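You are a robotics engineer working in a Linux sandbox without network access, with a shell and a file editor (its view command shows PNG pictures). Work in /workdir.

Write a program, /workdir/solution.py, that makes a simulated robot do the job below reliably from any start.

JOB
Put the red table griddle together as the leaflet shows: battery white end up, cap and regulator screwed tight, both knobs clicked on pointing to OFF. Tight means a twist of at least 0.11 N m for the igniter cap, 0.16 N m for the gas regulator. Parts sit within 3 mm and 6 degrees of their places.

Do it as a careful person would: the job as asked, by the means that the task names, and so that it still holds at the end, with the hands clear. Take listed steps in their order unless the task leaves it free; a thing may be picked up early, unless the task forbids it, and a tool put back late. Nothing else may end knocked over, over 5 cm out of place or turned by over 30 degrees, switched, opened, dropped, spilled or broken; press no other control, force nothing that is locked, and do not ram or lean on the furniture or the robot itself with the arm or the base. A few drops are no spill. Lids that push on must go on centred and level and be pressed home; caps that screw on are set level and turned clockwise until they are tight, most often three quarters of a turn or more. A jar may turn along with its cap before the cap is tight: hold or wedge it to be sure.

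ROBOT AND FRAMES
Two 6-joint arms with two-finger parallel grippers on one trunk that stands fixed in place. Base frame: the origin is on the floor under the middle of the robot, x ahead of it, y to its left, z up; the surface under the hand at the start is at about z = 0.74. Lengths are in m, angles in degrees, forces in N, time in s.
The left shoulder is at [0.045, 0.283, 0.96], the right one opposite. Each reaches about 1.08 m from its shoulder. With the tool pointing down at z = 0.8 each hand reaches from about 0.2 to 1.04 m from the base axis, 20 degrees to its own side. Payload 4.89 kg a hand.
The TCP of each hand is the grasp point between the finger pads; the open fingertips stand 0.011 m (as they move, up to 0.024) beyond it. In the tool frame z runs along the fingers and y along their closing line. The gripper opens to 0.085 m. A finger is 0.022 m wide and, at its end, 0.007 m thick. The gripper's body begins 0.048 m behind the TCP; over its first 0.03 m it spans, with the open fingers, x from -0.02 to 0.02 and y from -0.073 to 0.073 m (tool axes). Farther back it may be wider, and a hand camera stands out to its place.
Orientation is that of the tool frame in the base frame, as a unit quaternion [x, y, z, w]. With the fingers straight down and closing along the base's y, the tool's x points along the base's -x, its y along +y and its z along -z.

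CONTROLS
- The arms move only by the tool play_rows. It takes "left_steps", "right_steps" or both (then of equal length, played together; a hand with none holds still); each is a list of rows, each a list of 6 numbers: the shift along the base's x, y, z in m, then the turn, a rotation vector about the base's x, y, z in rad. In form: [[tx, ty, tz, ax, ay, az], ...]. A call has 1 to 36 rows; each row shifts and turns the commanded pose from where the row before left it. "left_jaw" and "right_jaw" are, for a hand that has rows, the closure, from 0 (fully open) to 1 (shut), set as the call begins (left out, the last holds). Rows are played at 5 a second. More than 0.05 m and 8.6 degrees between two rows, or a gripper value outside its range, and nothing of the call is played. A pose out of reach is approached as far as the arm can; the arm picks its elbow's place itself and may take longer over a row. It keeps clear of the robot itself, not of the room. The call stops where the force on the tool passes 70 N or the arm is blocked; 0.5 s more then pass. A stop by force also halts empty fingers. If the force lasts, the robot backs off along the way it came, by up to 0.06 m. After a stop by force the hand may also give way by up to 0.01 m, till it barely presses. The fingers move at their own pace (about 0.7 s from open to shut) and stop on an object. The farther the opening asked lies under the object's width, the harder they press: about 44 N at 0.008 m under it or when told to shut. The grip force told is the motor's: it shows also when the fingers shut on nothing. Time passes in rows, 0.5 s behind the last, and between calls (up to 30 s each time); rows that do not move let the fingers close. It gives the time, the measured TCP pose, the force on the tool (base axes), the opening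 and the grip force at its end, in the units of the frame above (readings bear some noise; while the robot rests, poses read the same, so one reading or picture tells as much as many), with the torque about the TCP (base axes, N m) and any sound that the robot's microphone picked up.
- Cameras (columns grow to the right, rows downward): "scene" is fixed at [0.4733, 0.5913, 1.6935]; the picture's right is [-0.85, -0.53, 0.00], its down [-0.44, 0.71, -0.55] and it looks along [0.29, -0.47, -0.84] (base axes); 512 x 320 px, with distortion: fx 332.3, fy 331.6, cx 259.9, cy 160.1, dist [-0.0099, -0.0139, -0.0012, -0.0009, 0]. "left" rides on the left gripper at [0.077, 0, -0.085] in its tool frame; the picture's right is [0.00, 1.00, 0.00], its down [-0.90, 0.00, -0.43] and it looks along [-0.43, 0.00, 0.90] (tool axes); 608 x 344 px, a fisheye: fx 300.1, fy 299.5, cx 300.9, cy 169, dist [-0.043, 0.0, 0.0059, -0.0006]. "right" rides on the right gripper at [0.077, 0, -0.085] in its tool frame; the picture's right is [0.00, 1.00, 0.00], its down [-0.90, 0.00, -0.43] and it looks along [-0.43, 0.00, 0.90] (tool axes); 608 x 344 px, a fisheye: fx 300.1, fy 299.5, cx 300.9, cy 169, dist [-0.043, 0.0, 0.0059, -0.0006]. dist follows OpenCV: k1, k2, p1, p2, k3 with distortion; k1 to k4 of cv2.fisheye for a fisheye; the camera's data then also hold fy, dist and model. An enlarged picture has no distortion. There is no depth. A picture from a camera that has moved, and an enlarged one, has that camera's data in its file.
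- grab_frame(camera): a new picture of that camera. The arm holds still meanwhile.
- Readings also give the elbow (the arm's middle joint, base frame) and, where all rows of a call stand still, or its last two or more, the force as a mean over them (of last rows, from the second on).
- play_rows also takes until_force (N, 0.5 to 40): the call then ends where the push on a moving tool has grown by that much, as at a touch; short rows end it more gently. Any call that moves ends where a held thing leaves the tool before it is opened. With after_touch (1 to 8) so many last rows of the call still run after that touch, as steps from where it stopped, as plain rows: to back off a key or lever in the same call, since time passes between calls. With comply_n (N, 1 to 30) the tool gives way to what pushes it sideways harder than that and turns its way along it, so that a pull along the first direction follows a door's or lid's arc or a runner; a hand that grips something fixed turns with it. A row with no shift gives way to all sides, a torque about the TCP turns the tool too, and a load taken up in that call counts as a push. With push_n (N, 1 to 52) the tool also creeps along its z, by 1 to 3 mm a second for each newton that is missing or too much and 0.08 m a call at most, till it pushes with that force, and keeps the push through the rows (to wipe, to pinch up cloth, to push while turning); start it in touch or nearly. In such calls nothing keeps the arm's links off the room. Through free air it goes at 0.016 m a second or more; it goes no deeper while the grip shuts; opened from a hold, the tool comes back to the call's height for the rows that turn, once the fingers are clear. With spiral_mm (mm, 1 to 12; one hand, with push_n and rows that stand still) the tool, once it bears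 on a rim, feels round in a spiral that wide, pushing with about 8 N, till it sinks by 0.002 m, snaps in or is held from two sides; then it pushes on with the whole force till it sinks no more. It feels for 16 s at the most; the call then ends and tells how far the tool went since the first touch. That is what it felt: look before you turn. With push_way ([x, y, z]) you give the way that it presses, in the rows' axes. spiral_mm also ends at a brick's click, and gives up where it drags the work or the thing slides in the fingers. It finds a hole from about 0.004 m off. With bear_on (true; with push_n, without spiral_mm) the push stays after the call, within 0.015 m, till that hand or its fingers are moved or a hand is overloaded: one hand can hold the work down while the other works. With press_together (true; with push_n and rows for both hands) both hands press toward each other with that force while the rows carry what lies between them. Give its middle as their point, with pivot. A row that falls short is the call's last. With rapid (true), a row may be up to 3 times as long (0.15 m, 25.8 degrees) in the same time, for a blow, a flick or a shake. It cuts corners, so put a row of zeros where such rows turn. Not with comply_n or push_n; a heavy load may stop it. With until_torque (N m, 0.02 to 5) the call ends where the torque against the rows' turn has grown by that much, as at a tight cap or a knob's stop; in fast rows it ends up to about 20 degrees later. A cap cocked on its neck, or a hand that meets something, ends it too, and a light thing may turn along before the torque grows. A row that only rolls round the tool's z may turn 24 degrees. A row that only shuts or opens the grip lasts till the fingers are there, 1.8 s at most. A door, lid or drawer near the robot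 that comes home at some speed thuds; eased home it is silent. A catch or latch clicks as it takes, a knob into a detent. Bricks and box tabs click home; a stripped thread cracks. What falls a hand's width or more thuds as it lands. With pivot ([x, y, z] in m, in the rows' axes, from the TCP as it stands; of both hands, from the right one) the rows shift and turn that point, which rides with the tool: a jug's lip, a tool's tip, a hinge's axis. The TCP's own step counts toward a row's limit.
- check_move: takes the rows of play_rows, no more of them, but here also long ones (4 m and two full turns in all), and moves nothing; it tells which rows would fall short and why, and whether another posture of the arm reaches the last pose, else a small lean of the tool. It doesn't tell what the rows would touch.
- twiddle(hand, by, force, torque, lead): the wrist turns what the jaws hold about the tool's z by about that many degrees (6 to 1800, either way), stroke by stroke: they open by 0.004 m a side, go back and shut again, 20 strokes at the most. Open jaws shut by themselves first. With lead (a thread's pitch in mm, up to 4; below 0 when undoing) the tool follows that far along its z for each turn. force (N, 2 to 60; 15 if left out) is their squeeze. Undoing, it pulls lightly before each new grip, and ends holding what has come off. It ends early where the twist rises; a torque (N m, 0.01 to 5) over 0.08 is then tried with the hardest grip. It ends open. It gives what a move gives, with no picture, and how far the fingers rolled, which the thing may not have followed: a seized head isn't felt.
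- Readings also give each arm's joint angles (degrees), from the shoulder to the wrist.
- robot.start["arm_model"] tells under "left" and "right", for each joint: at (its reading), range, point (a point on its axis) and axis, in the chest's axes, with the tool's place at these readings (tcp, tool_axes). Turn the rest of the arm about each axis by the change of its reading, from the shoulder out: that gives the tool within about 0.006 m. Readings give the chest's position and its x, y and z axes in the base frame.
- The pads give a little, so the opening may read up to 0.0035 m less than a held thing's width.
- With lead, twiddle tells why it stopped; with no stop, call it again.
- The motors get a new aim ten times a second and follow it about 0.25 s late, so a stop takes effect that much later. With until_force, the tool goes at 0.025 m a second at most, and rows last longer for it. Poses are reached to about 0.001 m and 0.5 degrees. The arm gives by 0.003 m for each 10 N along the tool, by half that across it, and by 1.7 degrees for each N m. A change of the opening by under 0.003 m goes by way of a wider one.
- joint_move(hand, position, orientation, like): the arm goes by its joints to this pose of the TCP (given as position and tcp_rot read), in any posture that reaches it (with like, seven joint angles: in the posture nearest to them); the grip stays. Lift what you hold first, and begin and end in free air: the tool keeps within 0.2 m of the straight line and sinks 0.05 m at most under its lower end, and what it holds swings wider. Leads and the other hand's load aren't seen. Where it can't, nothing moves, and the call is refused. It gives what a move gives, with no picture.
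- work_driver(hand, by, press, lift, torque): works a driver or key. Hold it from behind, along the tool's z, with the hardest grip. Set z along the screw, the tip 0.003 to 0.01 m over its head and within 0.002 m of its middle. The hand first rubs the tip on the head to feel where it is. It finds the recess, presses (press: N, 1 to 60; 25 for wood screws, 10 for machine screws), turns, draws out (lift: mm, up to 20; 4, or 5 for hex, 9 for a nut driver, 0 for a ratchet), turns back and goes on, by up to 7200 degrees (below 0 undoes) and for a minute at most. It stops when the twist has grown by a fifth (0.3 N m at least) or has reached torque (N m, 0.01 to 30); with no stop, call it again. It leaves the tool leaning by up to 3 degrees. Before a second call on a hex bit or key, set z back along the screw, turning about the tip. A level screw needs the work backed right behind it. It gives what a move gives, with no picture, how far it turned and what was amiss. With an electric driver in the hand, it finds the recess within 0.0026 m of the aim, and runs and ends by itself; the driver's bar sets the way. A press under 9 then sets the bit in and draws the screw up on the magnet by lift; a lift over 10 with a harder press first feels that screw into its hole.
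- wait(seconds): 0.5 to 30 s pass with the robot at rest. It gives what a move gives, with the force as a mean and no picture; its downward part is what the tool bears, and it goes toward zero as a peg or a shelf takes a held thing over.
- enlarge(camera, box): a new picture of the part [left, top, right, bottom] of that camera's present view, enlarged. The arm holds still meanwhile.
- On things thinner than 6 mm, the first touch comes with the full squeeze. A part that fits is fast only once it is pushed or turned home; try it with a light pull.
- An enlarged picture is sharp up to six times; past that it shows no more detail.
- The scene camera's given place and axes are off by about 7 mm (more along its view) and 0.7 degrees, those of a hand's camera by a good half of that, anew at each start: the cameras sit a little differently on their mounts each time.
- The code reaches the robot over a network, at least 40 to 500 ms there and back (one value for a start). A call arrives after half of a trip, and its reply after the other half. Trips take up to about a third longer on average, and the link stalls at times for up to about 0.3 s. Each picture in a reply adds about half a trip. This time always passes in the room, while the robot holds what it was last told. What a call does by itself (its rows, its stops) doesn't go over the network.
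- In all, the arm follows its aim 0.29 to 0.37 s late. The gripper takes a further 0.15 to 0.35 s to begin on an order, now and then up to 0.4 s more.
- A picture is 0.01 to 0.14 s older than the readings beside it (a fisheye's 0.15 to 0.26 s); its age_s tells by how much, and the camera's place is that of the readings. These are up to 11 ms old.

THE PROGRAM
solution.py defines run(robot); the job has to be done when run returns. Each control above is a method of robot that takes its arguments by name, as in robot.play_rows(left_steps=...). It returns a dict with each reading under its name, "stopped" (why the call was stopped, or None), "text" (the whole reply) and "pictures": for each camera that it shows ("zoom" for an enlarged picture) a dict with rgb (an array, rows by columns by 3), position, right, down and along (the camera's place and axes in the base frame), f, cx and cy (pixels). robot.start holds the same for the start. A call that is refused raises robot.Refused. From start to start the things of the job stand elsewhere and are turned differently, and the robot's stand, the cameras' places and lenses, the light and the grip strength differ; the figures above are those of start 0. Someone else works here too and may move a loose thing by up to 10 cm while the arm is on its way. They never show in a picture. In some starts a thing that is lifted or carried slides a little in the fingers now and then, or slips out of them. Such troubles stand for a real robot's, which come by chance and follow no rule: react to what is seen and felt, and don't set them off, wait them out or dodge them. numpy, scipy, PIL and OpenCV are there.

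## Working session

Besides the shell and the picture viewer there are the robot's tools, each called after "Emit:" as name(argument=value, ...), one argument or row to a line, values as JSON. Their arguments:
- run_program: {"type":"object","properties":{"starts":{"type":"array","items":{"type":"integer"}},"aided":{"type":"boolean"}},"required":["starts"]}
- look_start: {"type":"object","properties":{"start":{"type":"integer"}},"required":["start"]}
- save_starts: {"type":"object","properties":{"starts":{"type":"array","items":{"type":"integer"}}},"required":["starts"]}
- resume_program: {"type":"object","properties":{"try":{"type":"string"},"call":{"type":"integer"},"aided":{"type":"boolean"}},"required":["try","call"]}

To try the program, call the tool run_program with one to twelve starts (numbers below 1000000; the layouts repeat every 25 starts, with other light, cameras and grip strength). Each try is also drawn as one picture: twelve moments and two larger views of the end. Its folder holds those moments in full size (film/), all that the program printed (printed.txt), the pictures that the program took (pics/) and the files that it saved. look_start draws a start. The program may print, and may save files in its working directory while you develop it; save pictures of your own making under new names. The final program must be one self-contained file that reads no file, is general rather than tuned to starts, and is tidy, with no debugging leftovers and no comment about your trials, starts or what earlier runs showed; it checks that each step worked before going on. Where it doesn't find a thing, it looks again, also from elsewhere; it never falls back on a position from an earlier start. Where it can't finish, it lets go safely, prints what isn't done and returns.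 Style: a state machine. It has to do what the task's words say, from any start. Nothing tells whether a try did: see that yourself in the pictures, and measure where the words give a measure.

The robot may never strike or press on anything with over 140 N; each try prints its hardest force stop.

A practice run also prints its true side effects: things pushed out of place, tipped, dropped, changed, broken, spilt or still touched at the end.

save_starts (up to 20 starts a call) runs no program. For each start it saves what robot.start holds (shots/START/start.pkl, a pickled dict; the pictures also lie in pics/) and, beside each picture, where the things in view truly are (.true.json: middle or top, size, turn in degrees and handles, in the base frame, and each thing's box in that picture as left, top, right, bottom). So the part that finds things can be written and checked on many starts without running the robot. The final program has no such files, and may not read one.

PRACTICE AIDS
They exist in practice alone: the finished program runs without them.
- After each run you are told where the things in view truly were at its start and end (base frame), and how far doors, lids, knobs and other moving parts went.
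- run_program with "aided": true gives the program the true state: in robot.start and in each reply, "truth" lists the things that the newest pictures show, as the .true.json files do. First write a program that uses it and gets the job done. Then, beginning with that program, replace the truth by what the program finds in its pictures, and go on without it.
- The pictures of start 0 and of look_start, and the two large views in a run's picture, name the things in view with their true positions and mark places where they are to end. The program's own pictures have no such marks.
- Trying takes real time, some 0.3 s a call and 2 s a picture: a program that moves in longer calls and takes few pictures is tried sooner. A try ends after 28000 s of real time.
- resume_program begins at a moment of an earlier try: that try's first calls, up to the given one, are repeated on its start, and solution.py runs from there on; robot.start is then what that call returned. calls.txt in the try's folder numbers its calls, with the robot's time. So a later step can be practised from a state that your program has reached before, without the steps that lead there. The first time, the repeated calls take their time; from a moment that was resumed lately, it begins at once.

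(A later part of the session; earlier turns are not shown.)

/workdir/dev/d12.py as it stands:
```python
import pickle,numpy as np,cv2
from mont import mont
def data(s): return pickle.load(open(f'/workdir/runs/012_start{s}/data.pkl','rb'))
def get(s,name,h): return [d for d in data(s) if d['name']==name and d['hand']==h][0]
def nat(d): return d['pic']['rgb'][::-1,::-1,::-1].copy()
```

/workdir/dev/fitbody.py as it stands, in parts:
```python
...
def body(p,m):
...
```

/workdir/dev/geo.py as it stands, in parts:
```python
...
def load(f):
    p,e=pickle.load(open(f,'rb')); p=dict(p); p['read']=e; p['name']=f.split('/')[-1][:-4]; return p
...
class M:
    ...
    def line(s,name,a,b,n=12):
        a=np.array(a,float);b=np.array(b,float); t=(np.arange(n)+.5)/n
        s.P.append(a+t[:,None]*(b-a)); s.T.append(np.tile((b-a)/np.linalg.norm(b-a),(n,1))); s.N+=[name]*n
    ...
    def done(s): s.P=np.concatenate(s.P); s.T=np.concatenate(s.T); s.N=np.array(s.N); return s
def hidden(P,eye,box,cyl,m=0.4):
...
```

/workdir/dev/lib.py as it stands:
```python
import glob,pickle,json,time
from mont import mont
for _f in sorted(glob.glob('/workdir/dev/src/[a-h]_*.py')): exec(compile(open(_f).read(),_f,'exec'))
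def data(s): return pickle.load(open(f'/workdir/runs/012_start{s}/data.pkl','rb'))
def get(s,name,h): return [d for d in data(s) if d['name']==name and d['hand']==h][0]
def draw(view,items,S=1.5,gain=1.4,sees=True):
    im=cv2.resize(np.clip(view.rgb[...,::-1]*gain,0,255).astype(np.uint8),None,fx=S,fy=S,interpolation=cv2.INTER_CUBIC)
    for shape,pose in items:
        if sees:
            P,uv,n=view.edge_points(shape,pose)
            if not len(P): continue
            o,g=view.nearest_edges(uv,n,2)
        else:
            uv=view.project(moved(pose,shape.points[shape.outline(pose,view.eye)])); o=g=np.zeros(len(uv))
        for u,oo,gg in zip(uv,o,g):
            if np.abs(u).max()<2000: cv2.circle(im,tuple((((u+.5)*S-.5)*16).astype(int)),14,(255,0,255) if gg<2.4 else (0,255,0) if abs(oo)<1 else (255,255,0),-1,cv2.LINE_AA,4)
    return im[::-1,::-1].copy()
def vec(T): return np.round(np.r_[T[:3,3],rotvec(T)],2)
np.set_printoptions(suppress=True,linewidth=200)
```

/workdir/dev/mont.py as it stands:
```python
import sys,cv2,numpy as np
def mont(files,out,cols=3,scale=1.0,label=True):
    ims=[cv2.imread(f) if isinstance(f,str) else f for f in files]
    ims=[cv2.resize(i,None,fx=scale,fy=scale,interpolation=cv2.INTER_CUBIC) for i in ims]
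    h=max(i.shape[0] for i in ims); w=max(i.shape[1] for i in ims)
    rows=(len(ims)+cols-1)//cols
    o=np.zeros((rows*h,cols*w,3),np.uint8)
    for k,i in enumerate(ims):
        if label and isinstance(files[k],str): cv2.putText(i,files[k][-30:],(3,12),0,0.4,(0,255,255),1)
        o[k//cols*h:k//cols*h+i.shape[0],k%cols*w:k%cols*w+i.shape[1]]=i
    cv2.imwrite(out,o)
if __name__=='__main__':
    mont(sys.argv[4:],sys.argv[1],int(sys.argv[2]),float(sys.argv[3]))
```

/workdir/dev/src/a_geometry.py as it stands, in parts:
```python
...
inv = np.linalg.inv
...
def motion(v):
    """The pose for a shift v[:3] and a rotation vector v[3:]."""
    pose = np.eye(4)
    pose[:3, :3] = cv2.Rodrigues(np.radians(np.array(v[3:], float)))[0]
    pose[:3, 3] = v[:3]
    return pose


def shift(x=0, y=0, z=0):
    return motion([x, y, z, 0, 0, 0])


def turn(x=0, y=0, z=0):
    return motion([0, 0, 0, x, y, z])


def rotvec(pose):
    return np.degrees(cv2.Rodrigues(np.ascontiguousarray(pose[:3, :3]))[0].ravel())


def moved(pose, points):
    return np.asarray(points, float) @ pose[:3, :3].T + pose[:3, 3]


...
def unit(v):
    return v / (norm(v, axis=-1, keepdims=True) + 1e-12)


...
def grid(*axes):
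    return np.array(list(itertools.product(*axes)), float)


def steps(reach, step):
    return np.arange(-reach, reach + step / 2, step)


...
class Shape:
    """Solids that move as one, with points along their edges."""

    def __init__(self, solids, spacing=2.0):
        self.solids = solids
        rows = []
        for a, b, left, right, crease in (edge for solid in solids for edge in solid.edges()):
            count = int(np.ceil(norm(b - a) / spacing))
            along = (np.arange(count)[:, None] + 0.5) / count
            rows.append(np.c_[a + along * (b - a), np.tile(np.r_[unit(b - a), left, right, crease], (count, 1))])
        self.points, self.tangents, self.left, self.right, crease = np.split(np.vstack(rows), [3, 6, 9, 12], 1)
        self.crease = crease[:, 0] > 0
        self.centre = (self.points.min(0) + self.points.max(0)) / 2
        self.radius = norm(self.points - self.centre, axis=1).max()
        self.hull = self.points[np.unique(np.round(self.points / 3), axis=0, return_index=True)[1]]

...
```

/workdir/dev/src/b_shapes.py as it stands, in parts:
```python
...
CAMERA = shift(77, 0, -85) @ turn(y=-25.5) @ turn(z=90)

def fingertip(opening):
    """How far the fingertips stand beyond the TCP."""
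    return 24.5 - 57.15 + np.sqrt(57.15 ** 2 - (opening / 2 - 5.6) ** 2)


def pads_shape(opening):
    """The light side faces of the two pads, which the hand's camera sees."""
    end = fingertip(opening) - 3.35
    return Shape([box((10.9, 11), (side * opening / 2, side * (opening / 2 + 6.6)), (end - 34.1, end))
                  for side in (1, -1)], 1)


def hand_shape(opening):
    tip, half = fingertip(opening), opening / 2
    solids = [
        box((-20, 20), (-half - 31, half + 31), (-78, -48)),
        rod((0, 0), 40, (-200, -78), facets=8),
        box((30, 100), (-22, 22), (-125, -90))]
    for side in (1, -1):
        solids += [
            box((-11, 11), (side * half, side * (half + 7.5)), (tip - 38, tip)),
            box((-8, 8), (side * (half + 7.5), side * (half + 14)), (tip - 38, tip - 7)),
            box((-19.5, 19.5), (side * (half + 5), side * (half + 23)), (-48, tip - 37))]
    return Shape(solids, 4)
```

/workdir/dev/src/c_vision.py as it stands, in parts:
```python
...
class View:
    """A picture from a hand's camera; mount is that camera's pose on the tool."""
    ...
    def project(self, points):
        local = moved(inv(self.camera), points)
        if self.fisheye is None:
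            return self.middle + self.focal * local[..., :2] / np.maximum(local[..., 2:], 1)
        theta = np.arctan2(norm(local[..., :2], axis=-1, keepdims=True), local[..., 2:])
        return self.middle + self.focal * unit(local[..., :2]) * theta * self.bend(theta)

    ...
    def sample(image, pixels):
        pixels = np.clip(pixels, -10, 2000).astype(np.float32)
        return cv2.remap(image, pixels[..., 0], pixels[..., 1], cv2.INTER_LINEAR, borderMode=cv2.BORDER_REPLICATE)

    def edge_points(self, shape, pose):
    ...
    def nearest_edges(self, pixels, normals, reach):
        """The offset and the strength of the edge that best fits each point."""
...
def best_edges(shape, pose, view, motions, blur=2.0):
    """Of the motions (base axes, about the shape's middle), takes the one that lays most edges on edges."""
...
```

View /workdir/dev/m.png

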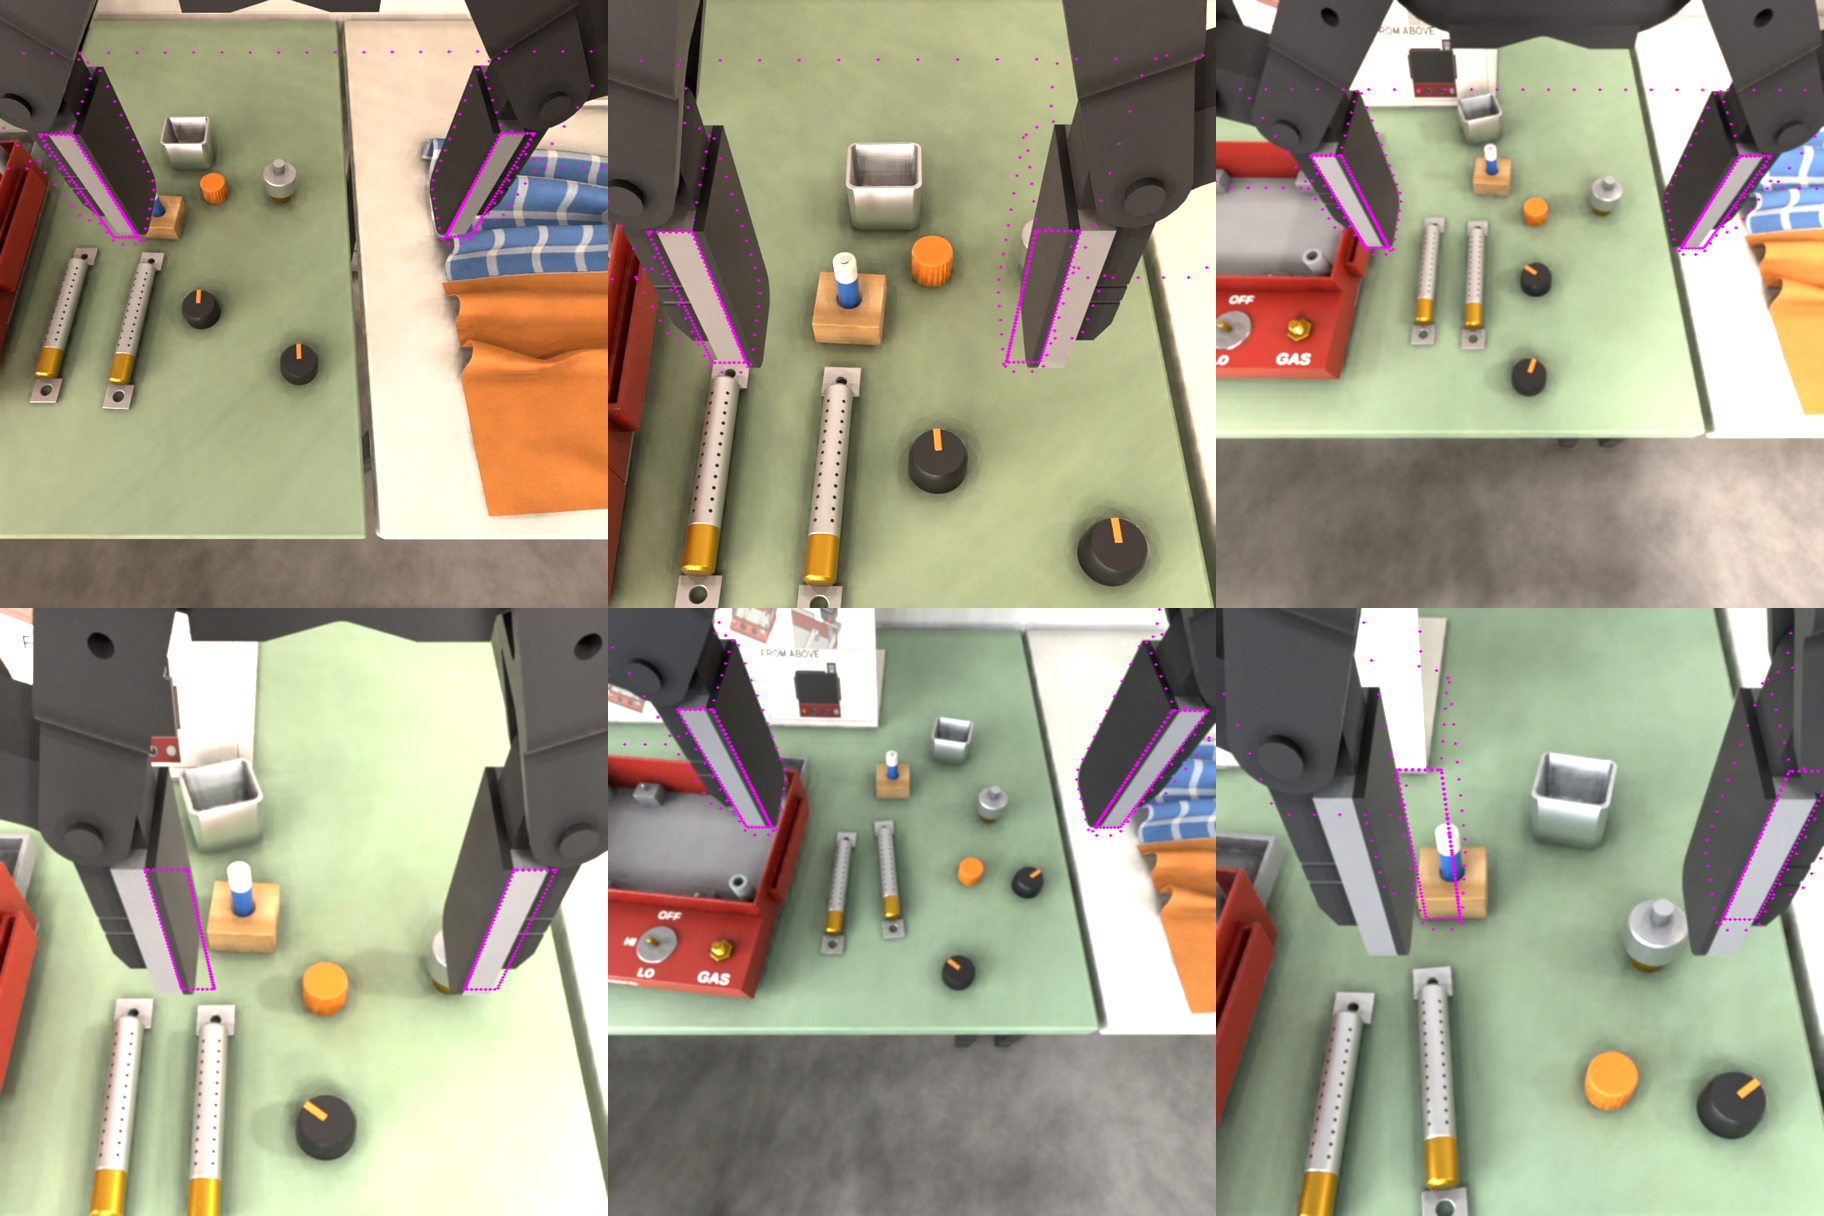

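```bash
cd /workdir/dev && python3 - <<'E'
from d12 import *
g=lambda d:np.clip(nat(d)*2.2,0,255).astype(np.uint8)
a=g(get(0,'half','right')); b=g(get(5,'half','right')); c=g(get(0,'s2z','right'))
mont([a[100:390,0:220],b[140:430,60:280],a[100:390,388:608],c[40:270,0:200]],'m.png',4,2.2)
E
```

```text
(no output)
```

View /workdir/dev/m.png

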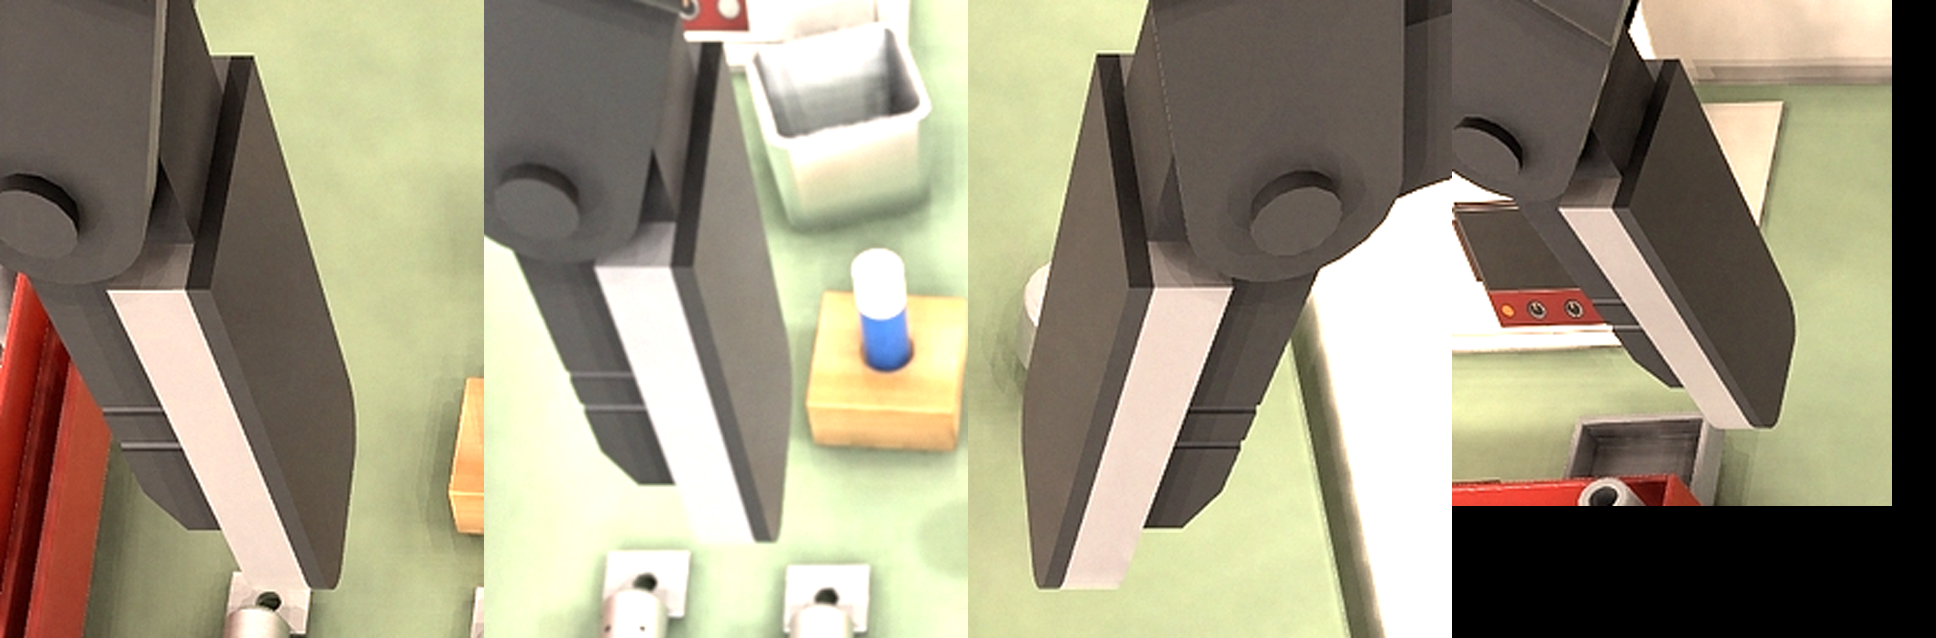

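```bash
cd /workdir/dev && cat > ba.py <<'E'
from lib import *
import geo,sys
from geo import M,hidden
from fitbody import body
def pads(p,m,w):
    e=-57.15+np.sqrt(57.15**2-(w/2-p['Pm'])**2)*1+p['Pk']*(w/85)
    zt,ze=p['Pzt']+e,p['Pze']+e
    for s in (1,-1):
        y0,y1,y2=[s*(w/2+p[k]+p['Pw']*w/85) for k in ('Py0','Py1','Py2')]
        m.line('a',(11,y1,zt),(11,y1,zt+31),30); m.line('b',(11,y2,zt),(11,y2,zt+31),30); m.line('t',(11,y1,zt),(11,y2,zt),10); m.line('e',(11,y0,ze),(11,y2,ze),10)
        m.line('f',(p['Pxf'],y0,zt),(p['Pxf'],y0,zt+30),25); m.line('ft',(p['Pxf'],y0,zt),(p['Pxf'],y0+s*3.5,zt),8); m.line('i',(10,y0,zt),(-10,y0,zt),12)
    return m
G=json.load(open('body.json')); G={k:v for k,v in G.items() if k not in('X','Y','Z','TH') and k[0] not in 'RL'}
G.update(a=90,b=140,h=70,t=3,pf=-170,ph=46,zb=12,zf=16,px=72,py=122,pz=82,pr=9,pri=5,nx=72,ny=60,bx=11,by=14,bz=34,nz=43,dx=-133,dy=42.5,dz=48,dr=19,sz=60,sr=3,s0=143,s1=148,s2=151,sx=65,sxi=62,sh=56,sl=31,kx=-133,ey=110,ez=58,er=10,eri=8,gx=-133,gy=-110,gz=61,gr=5,hz=50,hr=11,cx=146,ct=3,cy0=-131,cy1=-73,nrB=2.5,ntB=1.5,ky=28)
G.update(Pm=5.6,Pk=0,Pzt=-12.9,Pze=21.15,Py0=0,Py1=1.6,Py2=8.2,Pxf=-11,Pw=0)
def mount(x): return CAMERA@motion(np.r_[x[:3],np.degrees(x[3:6]*1e-3)])
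class Set:
    def __init__(s,st,h):
        s.name=(st,h); D=[d for d in data(st) if d['hand']==h]; r=json.load(open(f'mv_{st}.json'))[h]
        s.B=[View(d['pic'],CAMERA) for d in D if d['name'][0]=='b']; s.P=[(View(d['pic'],CAMERA),d['read'][h+'_gripper_width']*1000) for d in D if d['name'] in('open','half','s2z','b0','b2')]
        for v in s.B+[v for v,_ in s.P]: v.f0=v.focal.copy(); v.tool0=v.tool.copy(); del v.rgb
        # x: mount6, f, body4, per body view 6, per pad view 1
        s.x=np.zeros(11+24+len(s.P)); s.x[7:11]=r['X'],r['Y'],r['Z'],r['TH']; s.x0=s.x.copy(); s.x0[9]=740
        s.sd=np.r_[[6]*3,[8]*3,FSD,5,5,3,2,np.tile([.3,.3,.3,1,1,1],4),[.15]*len(s.P)]
        v,w=s.P[1]; m=pads(G,M(None),w).done(); best=-1
        g=grid(steps(14,.7),steps(14,.7),steps(14,1.4)); im=cv2.GaussianBlur(v.contrast.sum(2),(0,0),1.5); sc=0
        e=fingertip(w)-24.5; pts=[];wt=[]
        for sg in (1,-1):
            for z in np.linspace(-11,9,6):
                for y,k in ((0.8,-1),(2.6,1),(7.2,1),(9.2,-1)): pts.append((11,sg*(w/2+y),z+e)); wt.append(k)
            for y in (3,5,7):
                for z,k in ((-14,-1),(-11.8,1)): pts.append((11,sg*(w/2+y),z+e)); wt.append(k)
        uv=v.project(moved(v.tool,pts)[None]-(g@v.camera[:3,:3].T)[:,None]); s.x[:3]=g[(v.sample(im,uv)@wt).argmax()]
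    def uv(s,x,g,i,ms=None):
        mt=mount(x)
        if i<4:
            v=s.B[i]; n=x[11+6*i:17+6*i]; v.camera=v.tool0@motion(np.r_[n[:3],np.degrees(n[3:]*1e-3)])@mt; T=shift(*x[7:10])@turn(z=x[10]); m=ms or body(g,M(moved(inv(T),v.camera[:3,3]))).done()
        else:
            v,w=s.P[i-4]; v.camera=mt; T=np.eye(4); m=pads(g,M(None),w+x[35+i-4]).done()
        v.focal=v.f0*(1+x[6]*1e-3)
        return v,m,T,v.project(moved(T,m.P))
    def lin(s,W,free,usebody=True):
        R=[];JL=[];JG=[];Wt=[];s.tag=[]
        for i in range(0 if usebody else 4,4+len(s.P)):
            v,m,T,uv=s.uv(s.x,G,i); t=v.project(moved(T,m.P+.1*m.T))-uv; L=norm(t,axis=1); n=unit(t)[:,::-1]*[1,-1]
            ok=(uv.min(1)>6)&(uv.max(1)<600)
            if i<4:
                q=(uv-v.middle)/v.focal; ok&=~hidden(m.P,m.eye,m.box,m.cyl)&(L>.35*np.median(L))&~((q[:,1]>0.08)&(np.abs(q[:,0])>0.26))
            o,g=v.nearest_edges(uv,n,W); ok&=g>3; R.append(o[ok]); Wt.append(np.clip(g[ok]/8,0,1)); s.tag+=[(i,k) for k in m.N[ok]]
            J=np.zeros((ok.sum(),len(s.x)))
            for j in (list(range(11))+list(range(11+6*i,17+6*i)) if i<4 else list(range(7))+[35+i-4]):
                x=s.x.copy(); x[j]+=.01; J[:,j]=((s.uv(x,G,i,m)[3]-uv)*n).sum(1)[ok]/.01
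            JL.append(J); J=np.zeros((ok.sum(),len(free)))
            for j,k in enumerate(free):
                if (k[0]=='P')==(i>=4): J[:,j]=((s.uv(s.x,dict(G,**{k:G[k]+.01}),i)[3]-uv)*n).sum(1)[ok]/.01
            JG.append(J)
        s.r=np.concatenate(R); s.w=np.concatenate(Wt); s.JL=np.vstack(JL); s.JG=np.vstack(JG)
def solve(S,W,free,usebody=True):
    for s in S: s.lin(W,free,usebody); s.d=np.zeros(len(s.x))
    dg=np.zeros(len(free))
    for sc in np.array([1,.6,.4,.3,.25,.25])*W:
        A=np.eye(len(free))*1.0; b=np.zeros(len(free))
        for s in S:
            e=s.r-s.JL@s.d-s.JG@dg; w=s.w/(1+(e/sc)**2)**2
            s.H=inv(s.JL.T@(s.JL*w[:,None])+np.diag(s.sd**-2.)); s.C=s.JL.T@(s.JG*w[:,None]); s.b=s.JL.T@(w*s.r)+(s.x0-s.x)/s.sd**2
            A+=s.JG.T@(s.JG*w[:,None])-s.C.T@s.H@s.C; b+=s.JG.T@(w*s.r)-s.C.T@s.H@s.b
        dg=np.linalg.solve(A,b) if free else dg
        for s in S: s.d=s.H@(s.b-s.C@dg)
    for s in S: s.x+=s.d; s.e=s.r-s.JL@s.d-s.JG@dg
    for k,d in zip(free,dg): G[k]+=d
    if free: print('  '.join(f'{k}={G[k]:.2f}({d:.2f})' for k,d in zip(free,np.sqrt(np.diag(inv(A))))),flush=True)
FSD=5
if __name__=='__main__':
    S=[Set(st,h) for st in range(12) for h in('left','right')]
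    P=[k for k in G if k[0]=='P' and k!='Pm']
    solve(S,4,[],False); solve(S,3,['Py0','Py1','Py2','Pze'],False);solve(S,3,['Py0','Py1','Py2','Pze','Pk','Pw'],False)
    solve(S,6,[]); solve(S,4,P); solve(S,3,P); solve(S,2,P)
    free=[k for k in G if k not in('pz','cx0','Pm','py','px')]
    solve(S,2.5,free); solve(S,2,free); solve(S,2,free)
    for s in S: print(s.name,s.x[:11].round(1),'view noise',s.x[11:35].reshape(4,6).std(0).round(2),s.x[35:].round(2),np.median(np.abs(s.e)).round(2))
    print('mean',np.mean([s.x[:11] for s in S],0).round(2)); print('sd',np.sqrt(np.diag(S[0].H))[:11].round(2))
    pickle.dump((G,{s.name:s.x for s in S}),open('ba.pkl','wb'))
E
time python3 ba.py
```

```text
Traceback (most recent call last):
  File "/workdir/dev/ba.py", line 74, in <module>
    S=[Set(st,h) for st in range(12) for h in('left','right')]
       ~~~^^^^^^
  File "/workdir/dev/ba.py", line 33, in __init__
    uv=v.project(moved(v.tool,pts)[None]-(g@v.camera[:3,:3].T)[:,None]); s.x[:3]=g[(v.sample(im,uv)@wt).argmax()]
                                                                                    ~~~~~~~~^^^^^^^
  File "/workdir/dev/src/c_vision.py", line 54, in sample
    return cv2.remap(image, pixels[..., 0], pixels[..., 1], cv2.INTER_LINEAR, borderMode=cv2.BORDER_REPLICATE)
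           ~~~~~~~~~^^^^^^^^^^^^^^^^^^^^^^^^^^^^^^^^^^^^^^^^^^^^^^^^^^^^^^^^^^^^^^^^^^^^^^^^^^^^^^^^^^^^^^^^^^
cv2.error: OpenCV(4.12.0) /io/opencv/modules/imgproc/src/imgwarp.cpp:1713: error: (-215:Assertion failed) dst.cols < SHRT_MAX && dst.rows < SHRT_MAX && src.cols < SHRT_MAX && src.rows < SHRT_MAX in function 'remap'


real	0m2.298s
user	0m1.867s
sys	0m0.600s
```

```bash
cd /workdir/dev && python3 - <<'E'
s=open('src/c_vision.py').read()
s=s.replace("""        pixels = np.clip(pixels, -10, 2000).astype(np.float32)
        return cv2.remap(image, pixels[..., 0], pixels[..., 1], cv2.INTER_LINEAR, borderMode=cv2.BORDER_REPLICATE)
""","""        lots = np.array_split(np.clip(pixels, -10, 2000).astype(np.float32), len(pixels) // 30000 + 1)
        return np.concatenate([cv2.remap(image, lot, None, cv2.INTER_LINEAR, borderMode=cv2.BORDER_REPLICATE)
                               for lot in lots])
""")
open('src/c_vision.py','w').write(s)
E
time python3 ba.py
```

```text
Py0=-0.29(0.02)  Py1=1.25(0.03)  Py2=7.98(0.03)  Pze=21.70(0.04)
Py0=-0.49(0.04)  Py1=1.04(0.04)  Py2=7.76(0.04)  Pze=21.59(0.06)  Pk=0.21(0.05)  Pw=0.10(0.06)
Pk=0.53(0.04)  Pzt=-14.84(0.24)  Pze=19.14(0.27)  Py0=-0.52(0.04)  Py1=0.99(0.04)  Py2=7.62(0.04)  Pxf=-10.68(0.03)  Pw=-0.43(0.07)
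Pk=0.57(0.04)  Pzt=-14.98(0.24)  Pze=18.95(0.27)  Py0=-0.53(0.04)  Py1=0.96(0.04)  Py2=7.59(0.04)  Pxf=-10.64(0.03)  Pw=-0.47(0.07)
Pk=0.55(0.04)  Pzt=-14.90(0.25)  Pze=19.01(0.28)  Py0=-0.62(0.04)  Py1=0.88(0.04)  Py2=7.50(0.04)  Pxf=-10.63(0.03)  Pw=-0.41(0.07)
a=89.96(0.02)  b=139.84(0.02)  h=69.56(0.03)  t=2.86(0.02)  pf=-169.36(0.02)  ph=45.91(0.04)  zb=11.71(0.06)  zf=16.31(0.04)  pr=9.12(0.01)  pri=4.77(0.02)  nx=71.83(0.02)  ny=59.97(0.02)  bx=11.16(0.03)  by=14.10(0.02)  bz=33.56(0.04)  nz=42.65(0.06)  nrF=3.88(0.06)  nrB=1.52(0.05)  ntF=2.56(0.03)  ntB=1.20(0.05)  dx=-132.99(0.02)  dy=43.00(0.02)  dz=47.93(0.04)  dr=19.36(0.01)  sz=58.97(0.07)  sr=2.60(0.02)  st=2.38(0.03)  s0=143.42(0.03)  s1=147.81(0.03)  s2=150.76(0.03)  sx=64.91(0.07)  sxi=61.04(0.08)  sh=55.28(0.05)  sl=29.50(0.17)  ky=28.09(0.31)  kx=-132.91(0.03)  ey=110.03(0.02)  ez=57.99(0.04)  er=9.86(0.02)  eri=7.30(0.02)  gx=-132.97(0.03)  gy=-109.98(0.03)  gz=61.24(0.07)  gt=4.71(0.04)  gr=4.83(0.04)  hz=49.80(0.06)  hr=11.39(0.02)  cx=145.66(0.09)  cy0=-132.44(0.09)  cy1=-71.84(0.07)  cz=37.45(0.09)  ct=3.97(0.07)  Pk=0.49(0.04)  Pzt=-14.07(0.24)  Pze=19.86(0.27)  Py0=-0.70(0.04)  Py1=0.79(0.04)  Py2=7.44(0.04)  Pxf=-10.72(0.03)  Pw=-0.22(0.07)
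a=89.98(0.02)  b=139.84(0.02)  h=69.48(0.03)  t=2.90(0.02)  pf=-169.29(0.02)  ph=46.06(0.04)  zb=11.64(0.06)  zf=16.38(0.05)  pr=9.12(0.01)  pri=4.78(0.02)  nx=71.82(0.02)  ny=59.97(0.02)  bx=11.19(0.03)  by=14.09(0.03)  bz=33.55(0.04)  nz=42.60(0.06)  nrF=3.91(0.06)  nrB=1.32(0.06)  ntF=2.57(0.03)  ntB=1.20(0.05)  dx=-132.98(0.02)  dy=43.01(0.02)  dz=47.92(0.04)  dr=19.36(0.01)  sz=58.88(0.07)  sr=2.59(0.02)  st=2.46(0.03)  s0=143.41(0.03)  s1=147.77(0.03)  s2=150.75(0.03)  sx=64.99(0.07)  sxi=60.89(0.07)  sh=55.15(0.06)  sl=29.42(0.18)  ky=28.06(0.30)  kx=-132.91(0.03)  ey=110.02(0.02)  ez=57.99(0.05)  er=9.87(0.02)  eri=7.30(0.02)  gx=-132.97(0.03)  gy=-109.97(0.03)  gz=61.21(0.08)  gt=4.71(0.04)  gr=4.85(0.04)  hz=49.80(0.06)  hr=11.38(0.02)  cx=145.68(0.09)  cy0=-132.57(0.09)  cy1=-71.82(0.08)  cz=37.46(0.09)  ct=4.04(0.07)  Pk=0.46(0.04)  Pzt=-13.91(0.24)  Pze=20.02(0.27)  Py0=-0.74(0.04)  Py1=0.75(0.04)  Py2=7.40(0.04)  Pxf=-10.74(0.03)  Pw=-0.16(0.07)
a=89.98(0.02)  b=139.84(0.02)  h=69.46(0.03)  t=2.91(0.02)  pf=-169.29(0.02)  ph=46.07(0.04)  zb=11.65(0.06)  zf=16.39(0.05)  pr=9.12(0.01)  pri=4.78(0.02)  nx=71.82(0.02)  ny=59.97(0.02)  bx=11.19(0.03)  by=14.09(0.03)  bz=33.54(0.04)  nz=42.60(0.06)  nrF=3.92(0.06)  nrB=1.27(0.06)  ntF=2.57(0.03)  ntB=1.21(0.05)  dx=-132.98(0.02)  dy=43.01(0.02)  dz=47.92(0.04)  dr=19.36(0.01)  sz=58.78(0.07)  sr=2.60(0.02)  st=2.51(0.03)  s0=143.41(0.03)  s1=147.77(0.03)  s2=150.75(0.03)  sx=65.00(0.07)  sxi=60.89(0.07)  sh=55.13(0.06)  sl=29.42(0.18)  ky=27.99(0.33)  kx=-132.91(0.03)  ey=110.03(0.02)  ez=57.99(0.05)  er=9.88(0.02)  eri=7.30(0.02)  gx=-132.97(0.03)  gy=-109.97(0.03)  gz=61.21(0.08)  gt=4.71(0.04)  gr=4.86(0.04)  hz=49.80(0.06)  hr=11.38(0.02)  cx=145.68(0.09)  cy0=-132.58(0.09)  cy1=-71.81(0.08)  cz=37.46(0.09)  ct=4.05(0.07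)  Pk=0.44(0.04)  Pzt=-13.87(0.24)  Pze=20.06(0.27)  Py0=-0.77(0.04)  Py1=0.72(0.04)  Py2=7.37(0.04)  Pxf=-10.74(0.03)  Pw=-0.12(0.07)
(0, 'left') [ -1.4   1.3   3.   -2.5  -6.5   1.5  -1.1 852.1  76.  740.9   3.1] view noise [0.14 0.06 0.19 0.17 0.18 0.24] [ 0.15  0.17 -0.11 -0.11 -0.08] 0.26
(0, 'right') [ -4.1  -2.4  -1.8  -0.5   4.8   0.6   3.3 852.3  77.8 740.    3.2] view noise [0.12 0.13 0.06 0.59 0.28 0.32] [-0.24 -0.51  0.09  0.1   0.1 ] 0.22
(1, 'left') [ -3.5  -3.9   2.   -3.3  -8.9   0.2  -3.3 866.9  88.9 740.7  -1.8] view noise [0.16 0.11 0.14 0.26 0.29 0.63] [-0.14  0.38 -0.04 -0.04 -0.02] 0.22
(1, 'right') [  0.1   1.1  -0.9   1.8   9.2 -10.5  -1.1 868.2  87.3 740.   -1.7] view noise [0.18 0.15 0.08 0.22 0.62 0.65] [ 0.03  0.14 -0.09 -0.09 -0.07] 0.2
(2, 'left') [  1.8   0.2  -1.8   1.3   4.7   8.6  -1.3 888.4  84.4 740.6   1.4] view noise [0.28 0.08 0.2  0.23 0.41 0.22] [-0.17 -0.06  0.11  0.1   0.11] 0.17
(2, 'right') [ -2.3   0.4  -1.8  -1.4  -5.1   6.7   2.1 884.9  83.9 740.1   1.6] view noise [0.18 0.25 0.13 0.24 0.43 2.27] [ 0.07 -0.66  0.05  0.04  0.05] 0.22
(3, 'left') [  0.6   2.4  -3.   -2.8   0.6  -0.6  -6.7 870.5 101.7 740.4   2.9] view noise [0.12 0.24 0.06 0.44 0.35 0.45] [-0.04  0.57  0.03  0.04  0.04] 0.3
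(3, 'right') [ -1.5  -0.8  -2.9  -4.3   7.1  -6.   -1.7 870.2  99.9 740.2   2.9] view noise [0.22 0.03 0.15 0.4  0.69 0.45] [-0.09 -0.02 -0.02 -0.02 -0.01] 0.19
(4, 'left') [ -2.2   4.4  -2.1  -2.1   7.8  -1.5  -1.  789.9  79.  740.3   3.2] view noise [0.13 0.22 0.1  0.36 0.08 0.24] [0.04 0.05 0.01 0.01 0.03] 0.19
(4, 'right') [ -4.7   2.4   3.7  -1.1  -6.6  -3.3   0.6 791.9  78.4 739.6   3.2] view noise [0.12 0.11 0.06 0.75 0.67 0.49] [ 0.07 -0.01 -0.09 -0.07 -0.09] 0.19
(5, 'left') [  5.3   0.5  -1.   -5.6   0.1  -0.6   1.8 812.2  92.1 739.9  -0.9] view noise [0.3  0.43 0.04 1.25 0.57 1.68] [-0.05 -0.11  0.15  0.12  0.13] 0.25
(5, 'right') [  2.9   0.2  -4.7  -8.4   0.3  -1.5  -0.5 810.2  93.5 739.5  -0.7] view noise [0.16 0.14 0.14 0.19 0.53 0.78] [0.01 0.21 0.01 0.03 0.04] 0.28
(6, 'left') [ -0.   -0.7  -0.6  -1.7  -4.5   1.1   2.1 893.8  77.1 740.7   1. ] view noise [0.08 0.13 0.09 0.47 0.4  0.41] [ 0.01 -0.47  0.   -0.01  0.05] 0.21
(6, 'right') [ -2.4  -0.2  -4.5   7.8   2.8  -4.   -2.3 895.   78.3 740.5   1. ] view noise [0.22 0.07 0.16 0.15 0.54 0.11] [0.12 0.01 0.02 0.02 0.01] 0.21
(7, 'left') [  0.5   2.2  -9.    7.    1.4  -6.1  -1.  823.7  91.5 740.   -0.5] view noise [0.29 0.02 0.21 0.19 0.66 0.87] [0.04 0.27 0.01 0.02 0.02] 0.21
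(7, 'right') [ -2.1   3.2  -2.8  -1.7   8.1   4.4   2.  821.6  93.3 739.5  -0.7] view noise [0.28 0.24 0.1  0.57 0.4  1.17] [ 0.09  0.26 -0.08 -0.08 -0.08] 0.23
(8, 'left') [ -4.4  -4.3   1.1  -6.5   4.3   0.3  -1.3 802.2  78.6 740.5  -6.1] view noise [0.18 0.2  0.09 0.62 0.56 1.06] [-0.04  0.14 -0.07 -0.08 -0.06] 0.19
(8, 'right') [  5.   -4.    7.4   2.1  -1.6  -1.6  -0.4 803.4  76.2 739.5  -6.2] view noise [0.32 0.12 0.19 0.51 1.46 0.74] [ 0.09  0.12 -0.   -0.03 -0.01] 0.28
(9, 'left') [  4.   -3.    7.2  -0.6  -5.6  -3.5  -2.7 813.6 104.5 740.9  -2. ] view noise [0.28 0.08 0.09 0.3  0.6  0.49] [ 0.06 -0.02 -0.05 -0.02 -0.02] 0.18
(9, 'right') [ -2.3  -0.5  -0.3  -1.   -0.6  -3.6   3.9 810.3 103.9 740.1  -2. ] view noise [0.07 0.2  0.06 0.52 0.3  0.42] [-0.12 -0.31  0.06  0.03  0.02] 0.21
(10, 'left') [  0.4  -0.    0.5   4.8   4.5  -0.4  -2.5 879.9  80.3 740.6  -7.4] view noise [0.18 0.06 0.06 0.28 0.22 0.31] [-0.1   0.05  0.06  0.07  0.11] 0.22
(10, 'right') [  3.6  -0.2   1.5   0.7  -0.3   3.2  -0.5 881.1  81.1 740.2  -7.4] view noise [0.19 0.17 0.17 0.19 0.2  0.46] [ 0.24  0.14 -0.14 -0.17 -0.13] 0.18
(11, 'left') [ -0.3   0.7   0.3  -8.8   8.9  -6.2   2.7 824.1  80.7 739.5  -0.7] view noise [0.24 0.33 0.13 0.87 0.11 0.53] [-0.    0.06  0.01 -0.01  0.02] 0.19
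(11, 'right') [  1.1  -0.6   7.2   0.    2.   -1.5   3.6 825.2  82.4 739.7  -1. ] view noise [0.15 0.21 0.02 0.58 0.38 0.32] [ 0.08 -0.36  0.   -0.01 -0.04] 0.32
mean [ -0.25  -0.06  -0.13  -1.11   1.12  -1.02  -0.22 842.98  86.28 740.17  -0.65]
sd [0.1  0.06 0.13 0.58 0.76 0.46 1.19 0.22 0.22 0.26 0.05]
real	3m39.999s
user	3m40.914s
sys	0m4.536s
```

```bash
cd /workdir/dev && python3 - <<'E'
s=open('src/a_geometry.py').read()
s=s.replace('''    """Solids that move as one, with points along their edges."""

    def __init__(self, solids, spacing=2.0):
        self.solids = solids
        rows = []
        for a, b, left, right, crease in (edge for solid in solids for edge in solid.edges()):
''','''    """Solids that move as one, with points along their edges."""

    def __init__(self, solids, spacing=2.0, edges=()):
        self.solids = solids
        rows = []
        for a, b, left, right, crease in itertools.chain(edges, *(solid.edges() for solid in solids)):
''')
open('src/a_geometry.py','w').write(s)
s=open('src/b_shapes.py').read()
a=s.index('def fingertip'); b=s.index('def hand_shape')
s=s[:a]+'''def fingertip(opening):
    """How far the fingertips stand beyond the TCP."""
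    return 24 - 57.15 + np.sqrt(57.15 ** 2 - (opening / 2 - 5.6) ** 2) + opening / 200


def pads_shape(opening):
    """The sharp edges of the two pads, as the hand's camera sees them."""
    end, facing, edges = fingertip(opening) - 3.95, np.array([1.0, 0, -1]), []
    top, low = end - 33.9, end - 3.5
    for side in (1, -1):
        face, inner, outer = (side * (opening / 2 + y) for y in (-0.87, 0.63, 7.28))
        for a, b in (((11, inner, top), (11, inner, low)), ((11, outer, top), (11, outer, low)),
                     ((11, inner, top), (11, outer, top)), ((11, face, end), (11, outer, end)),
                     ((-10.74, face, top), (-10.74, face, low)), ((10, face, top), (-10, face, top)),
                     ((-10.74, face, top), (-10.74, face + 3.5 * side, top))):
            edges.append((np.array(a), np.array(b), facing, facing, True))
    return Shape([], 0.5, edges)


'''+s[b:]
open('src/b_shapes.py','w').write(s)
E
cat > t1.py <<'E'
from lib import *
G,X=pickle.load(open('ba.pkl','rb'))
def mount(x): return CAMERA@motion(np.r_[x[:3],np.degrees(x[3:6]*1e-3)])
E={}
for s in range(12):
  D=data(s)
  for h in ('left','right'):
    ref=X[s,h]
    for d in D:
        n=d['name']
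        if d['hand']!=h or n not in('open','half','s2z','b0','b1'): continue
        v=View(d['pic'],CAMERA); sh=pads_shape(d['read'][h+'_gripper_width']*1000)
        g=grid(steps(16,1.4),steps(16,1.4),steps(18,3))@v.camera[:3,:3].T
        T=best_edges(sh,v.tool,v,np.c_[g,0*g],3)
        T,sup=fit(sh,T,[v],[10,10,10,.3,.3,.3],prior=v.tool,reaches=(6,4,3,2,2))
        m=inv(T)@v.camera; x=inv(CAMERA)@m
        # error of a point found on a plane z=const in the tool frame
        e=[]
        for P in ((0,0,15),(0,0,80),(0,0,280)):
            c=moved(inv(mount(ref)),P)*[1+ref[6]*1e-3,1+ref[6]*1e-3,1]; r=m[:3,:3]@c; Q=m[:3,3]+r*(P[2]-m[2,3])/r[2]; e+=list((Q-P)[:2])
        E.setdefault(n,[]).append(np.r_[x[:3,3]-ref[:3],np.radians(rotvec(x))*1000-ref[3:6],e,sup])
for n,e in E.items():
    e=np.array(e); print(n,'mean',e.mean(0).round(2)); print('   sd',e.std(0).round(2)); print('   max',np.abs(e).max(0).round(2),e[:,-1].min())
E
time python3 t1.py
```

```text
open mean [ 0.29  0.68  1.28  1.05 -1.23  0.79 -0.32  0.1  -0.55  0.06 -0.6  -0.1   0.7 ]
   sd [1.01 0.53 1.19 3.57 4.53 2.49 0.33 0.59 0.62 0.56 1.28 0.94 0.04]
   max [1.99 1.34 3.06 7.74 9.08 6.02 0.87 0.88 1.46 1.24 3.34 2.3  0.77] 0.587467362924282
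half mean [ 0.37  0.1   0.79  1.01 -1.23  1.52  0.23  0.14  0.08  0.13  0.08  0.05  0.57]
   sd [1.72 1.91 3.89 3.54 4.19 3.12 1.27 1.46 2.13 1.44 3.03 1.51 0.07]
   max [4.36 4.64 8.08 8.   8.92 9.37 3.3  3.97 5.29 4.15 7.87 4.45 0.69] 0.4282051282051282
s2z mean [ 0.4   0.72  1.39  1.11 -1.29  0.65 -0.33  0.22 -0.58  0.16 -0.64 -0.01  0.69]
   sd [1.08 0.49 0.91 3.54 4.57 2.54 0.25 0.67 0.5  0.65 1.14 0.97 0.04]
   max [2.03 1.34 3.23 7.68 9.42 5.97 0.83 1.61 1.45 1.83 3.11 2.51 0.74] 0.6021220159151194
b0 mean [ 0.29  0.68  1.46  1.09 -1.22  0.83 -0.27  0.1  -0.55  0.06 -0.63 -0.09  0.7 ]
   sd [1.09 0.57 0.97 3.58 4.7  2.83 0.47 0.57 0.64 0.5  1.25 0.87 0.05]
   max [2.02 1.35 3.24 7.81 9.29 6.08 1.53 0.88 1.46 1.24 3.27 2.33 0.76] 0.6062992125984252
b1 mean [ 0.31  0.7   1.4   1.01 -1.07  0.46 -0.33  0.16 -0.58  0.11 -0.66 -0.04  0.7 ]
   sd [1.06 0.46 0.93 3.51 4.63 2.58 0.26 0.62 0.51 0.59 1.16 0.95 0.04]
   max [2.01 1.36 3.23 7.62 9.2  5.52 0.82 0.9  1.43 1.23 3.05 2.23 0.76] 0.6231884057971014
real	2m25.975s
user	2m15.989s
sys	0m11.616s
```

```bash
cd /workdir/dev && cat > t2.py <<'E'
from lib import *
G,X=pickle.load(open('ba.pkl','rb'))
def mount(x): return CAMERA@motion(np.r_[x[:3],np.degrees(x[3:6]*1e-3)])
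ims=[]
for s,h in ((0,'right'),(5,'left')):
  for n in ('half','s2z'):
    d=get(s,n,h); v=View(d['pic'],mount(X[s,h])); v.focal*=1+X[s,h][6]*1e-3; sh=pads_shape(d['read'][h+'_gripper_width']*1000)
    print(fit(sh,v.tool,[v],[.01]*6,reaches=(2,))[1]); ims.append(draw(v,[(sh,v.tool)],1.5,1.8)[50:650])
mont(ims,'m.png',2,1)
E
python3 t2.py
```

```text
0.15914489311163896
0.5015015015015015
0.6932367149758454
0.5835866261398176
```

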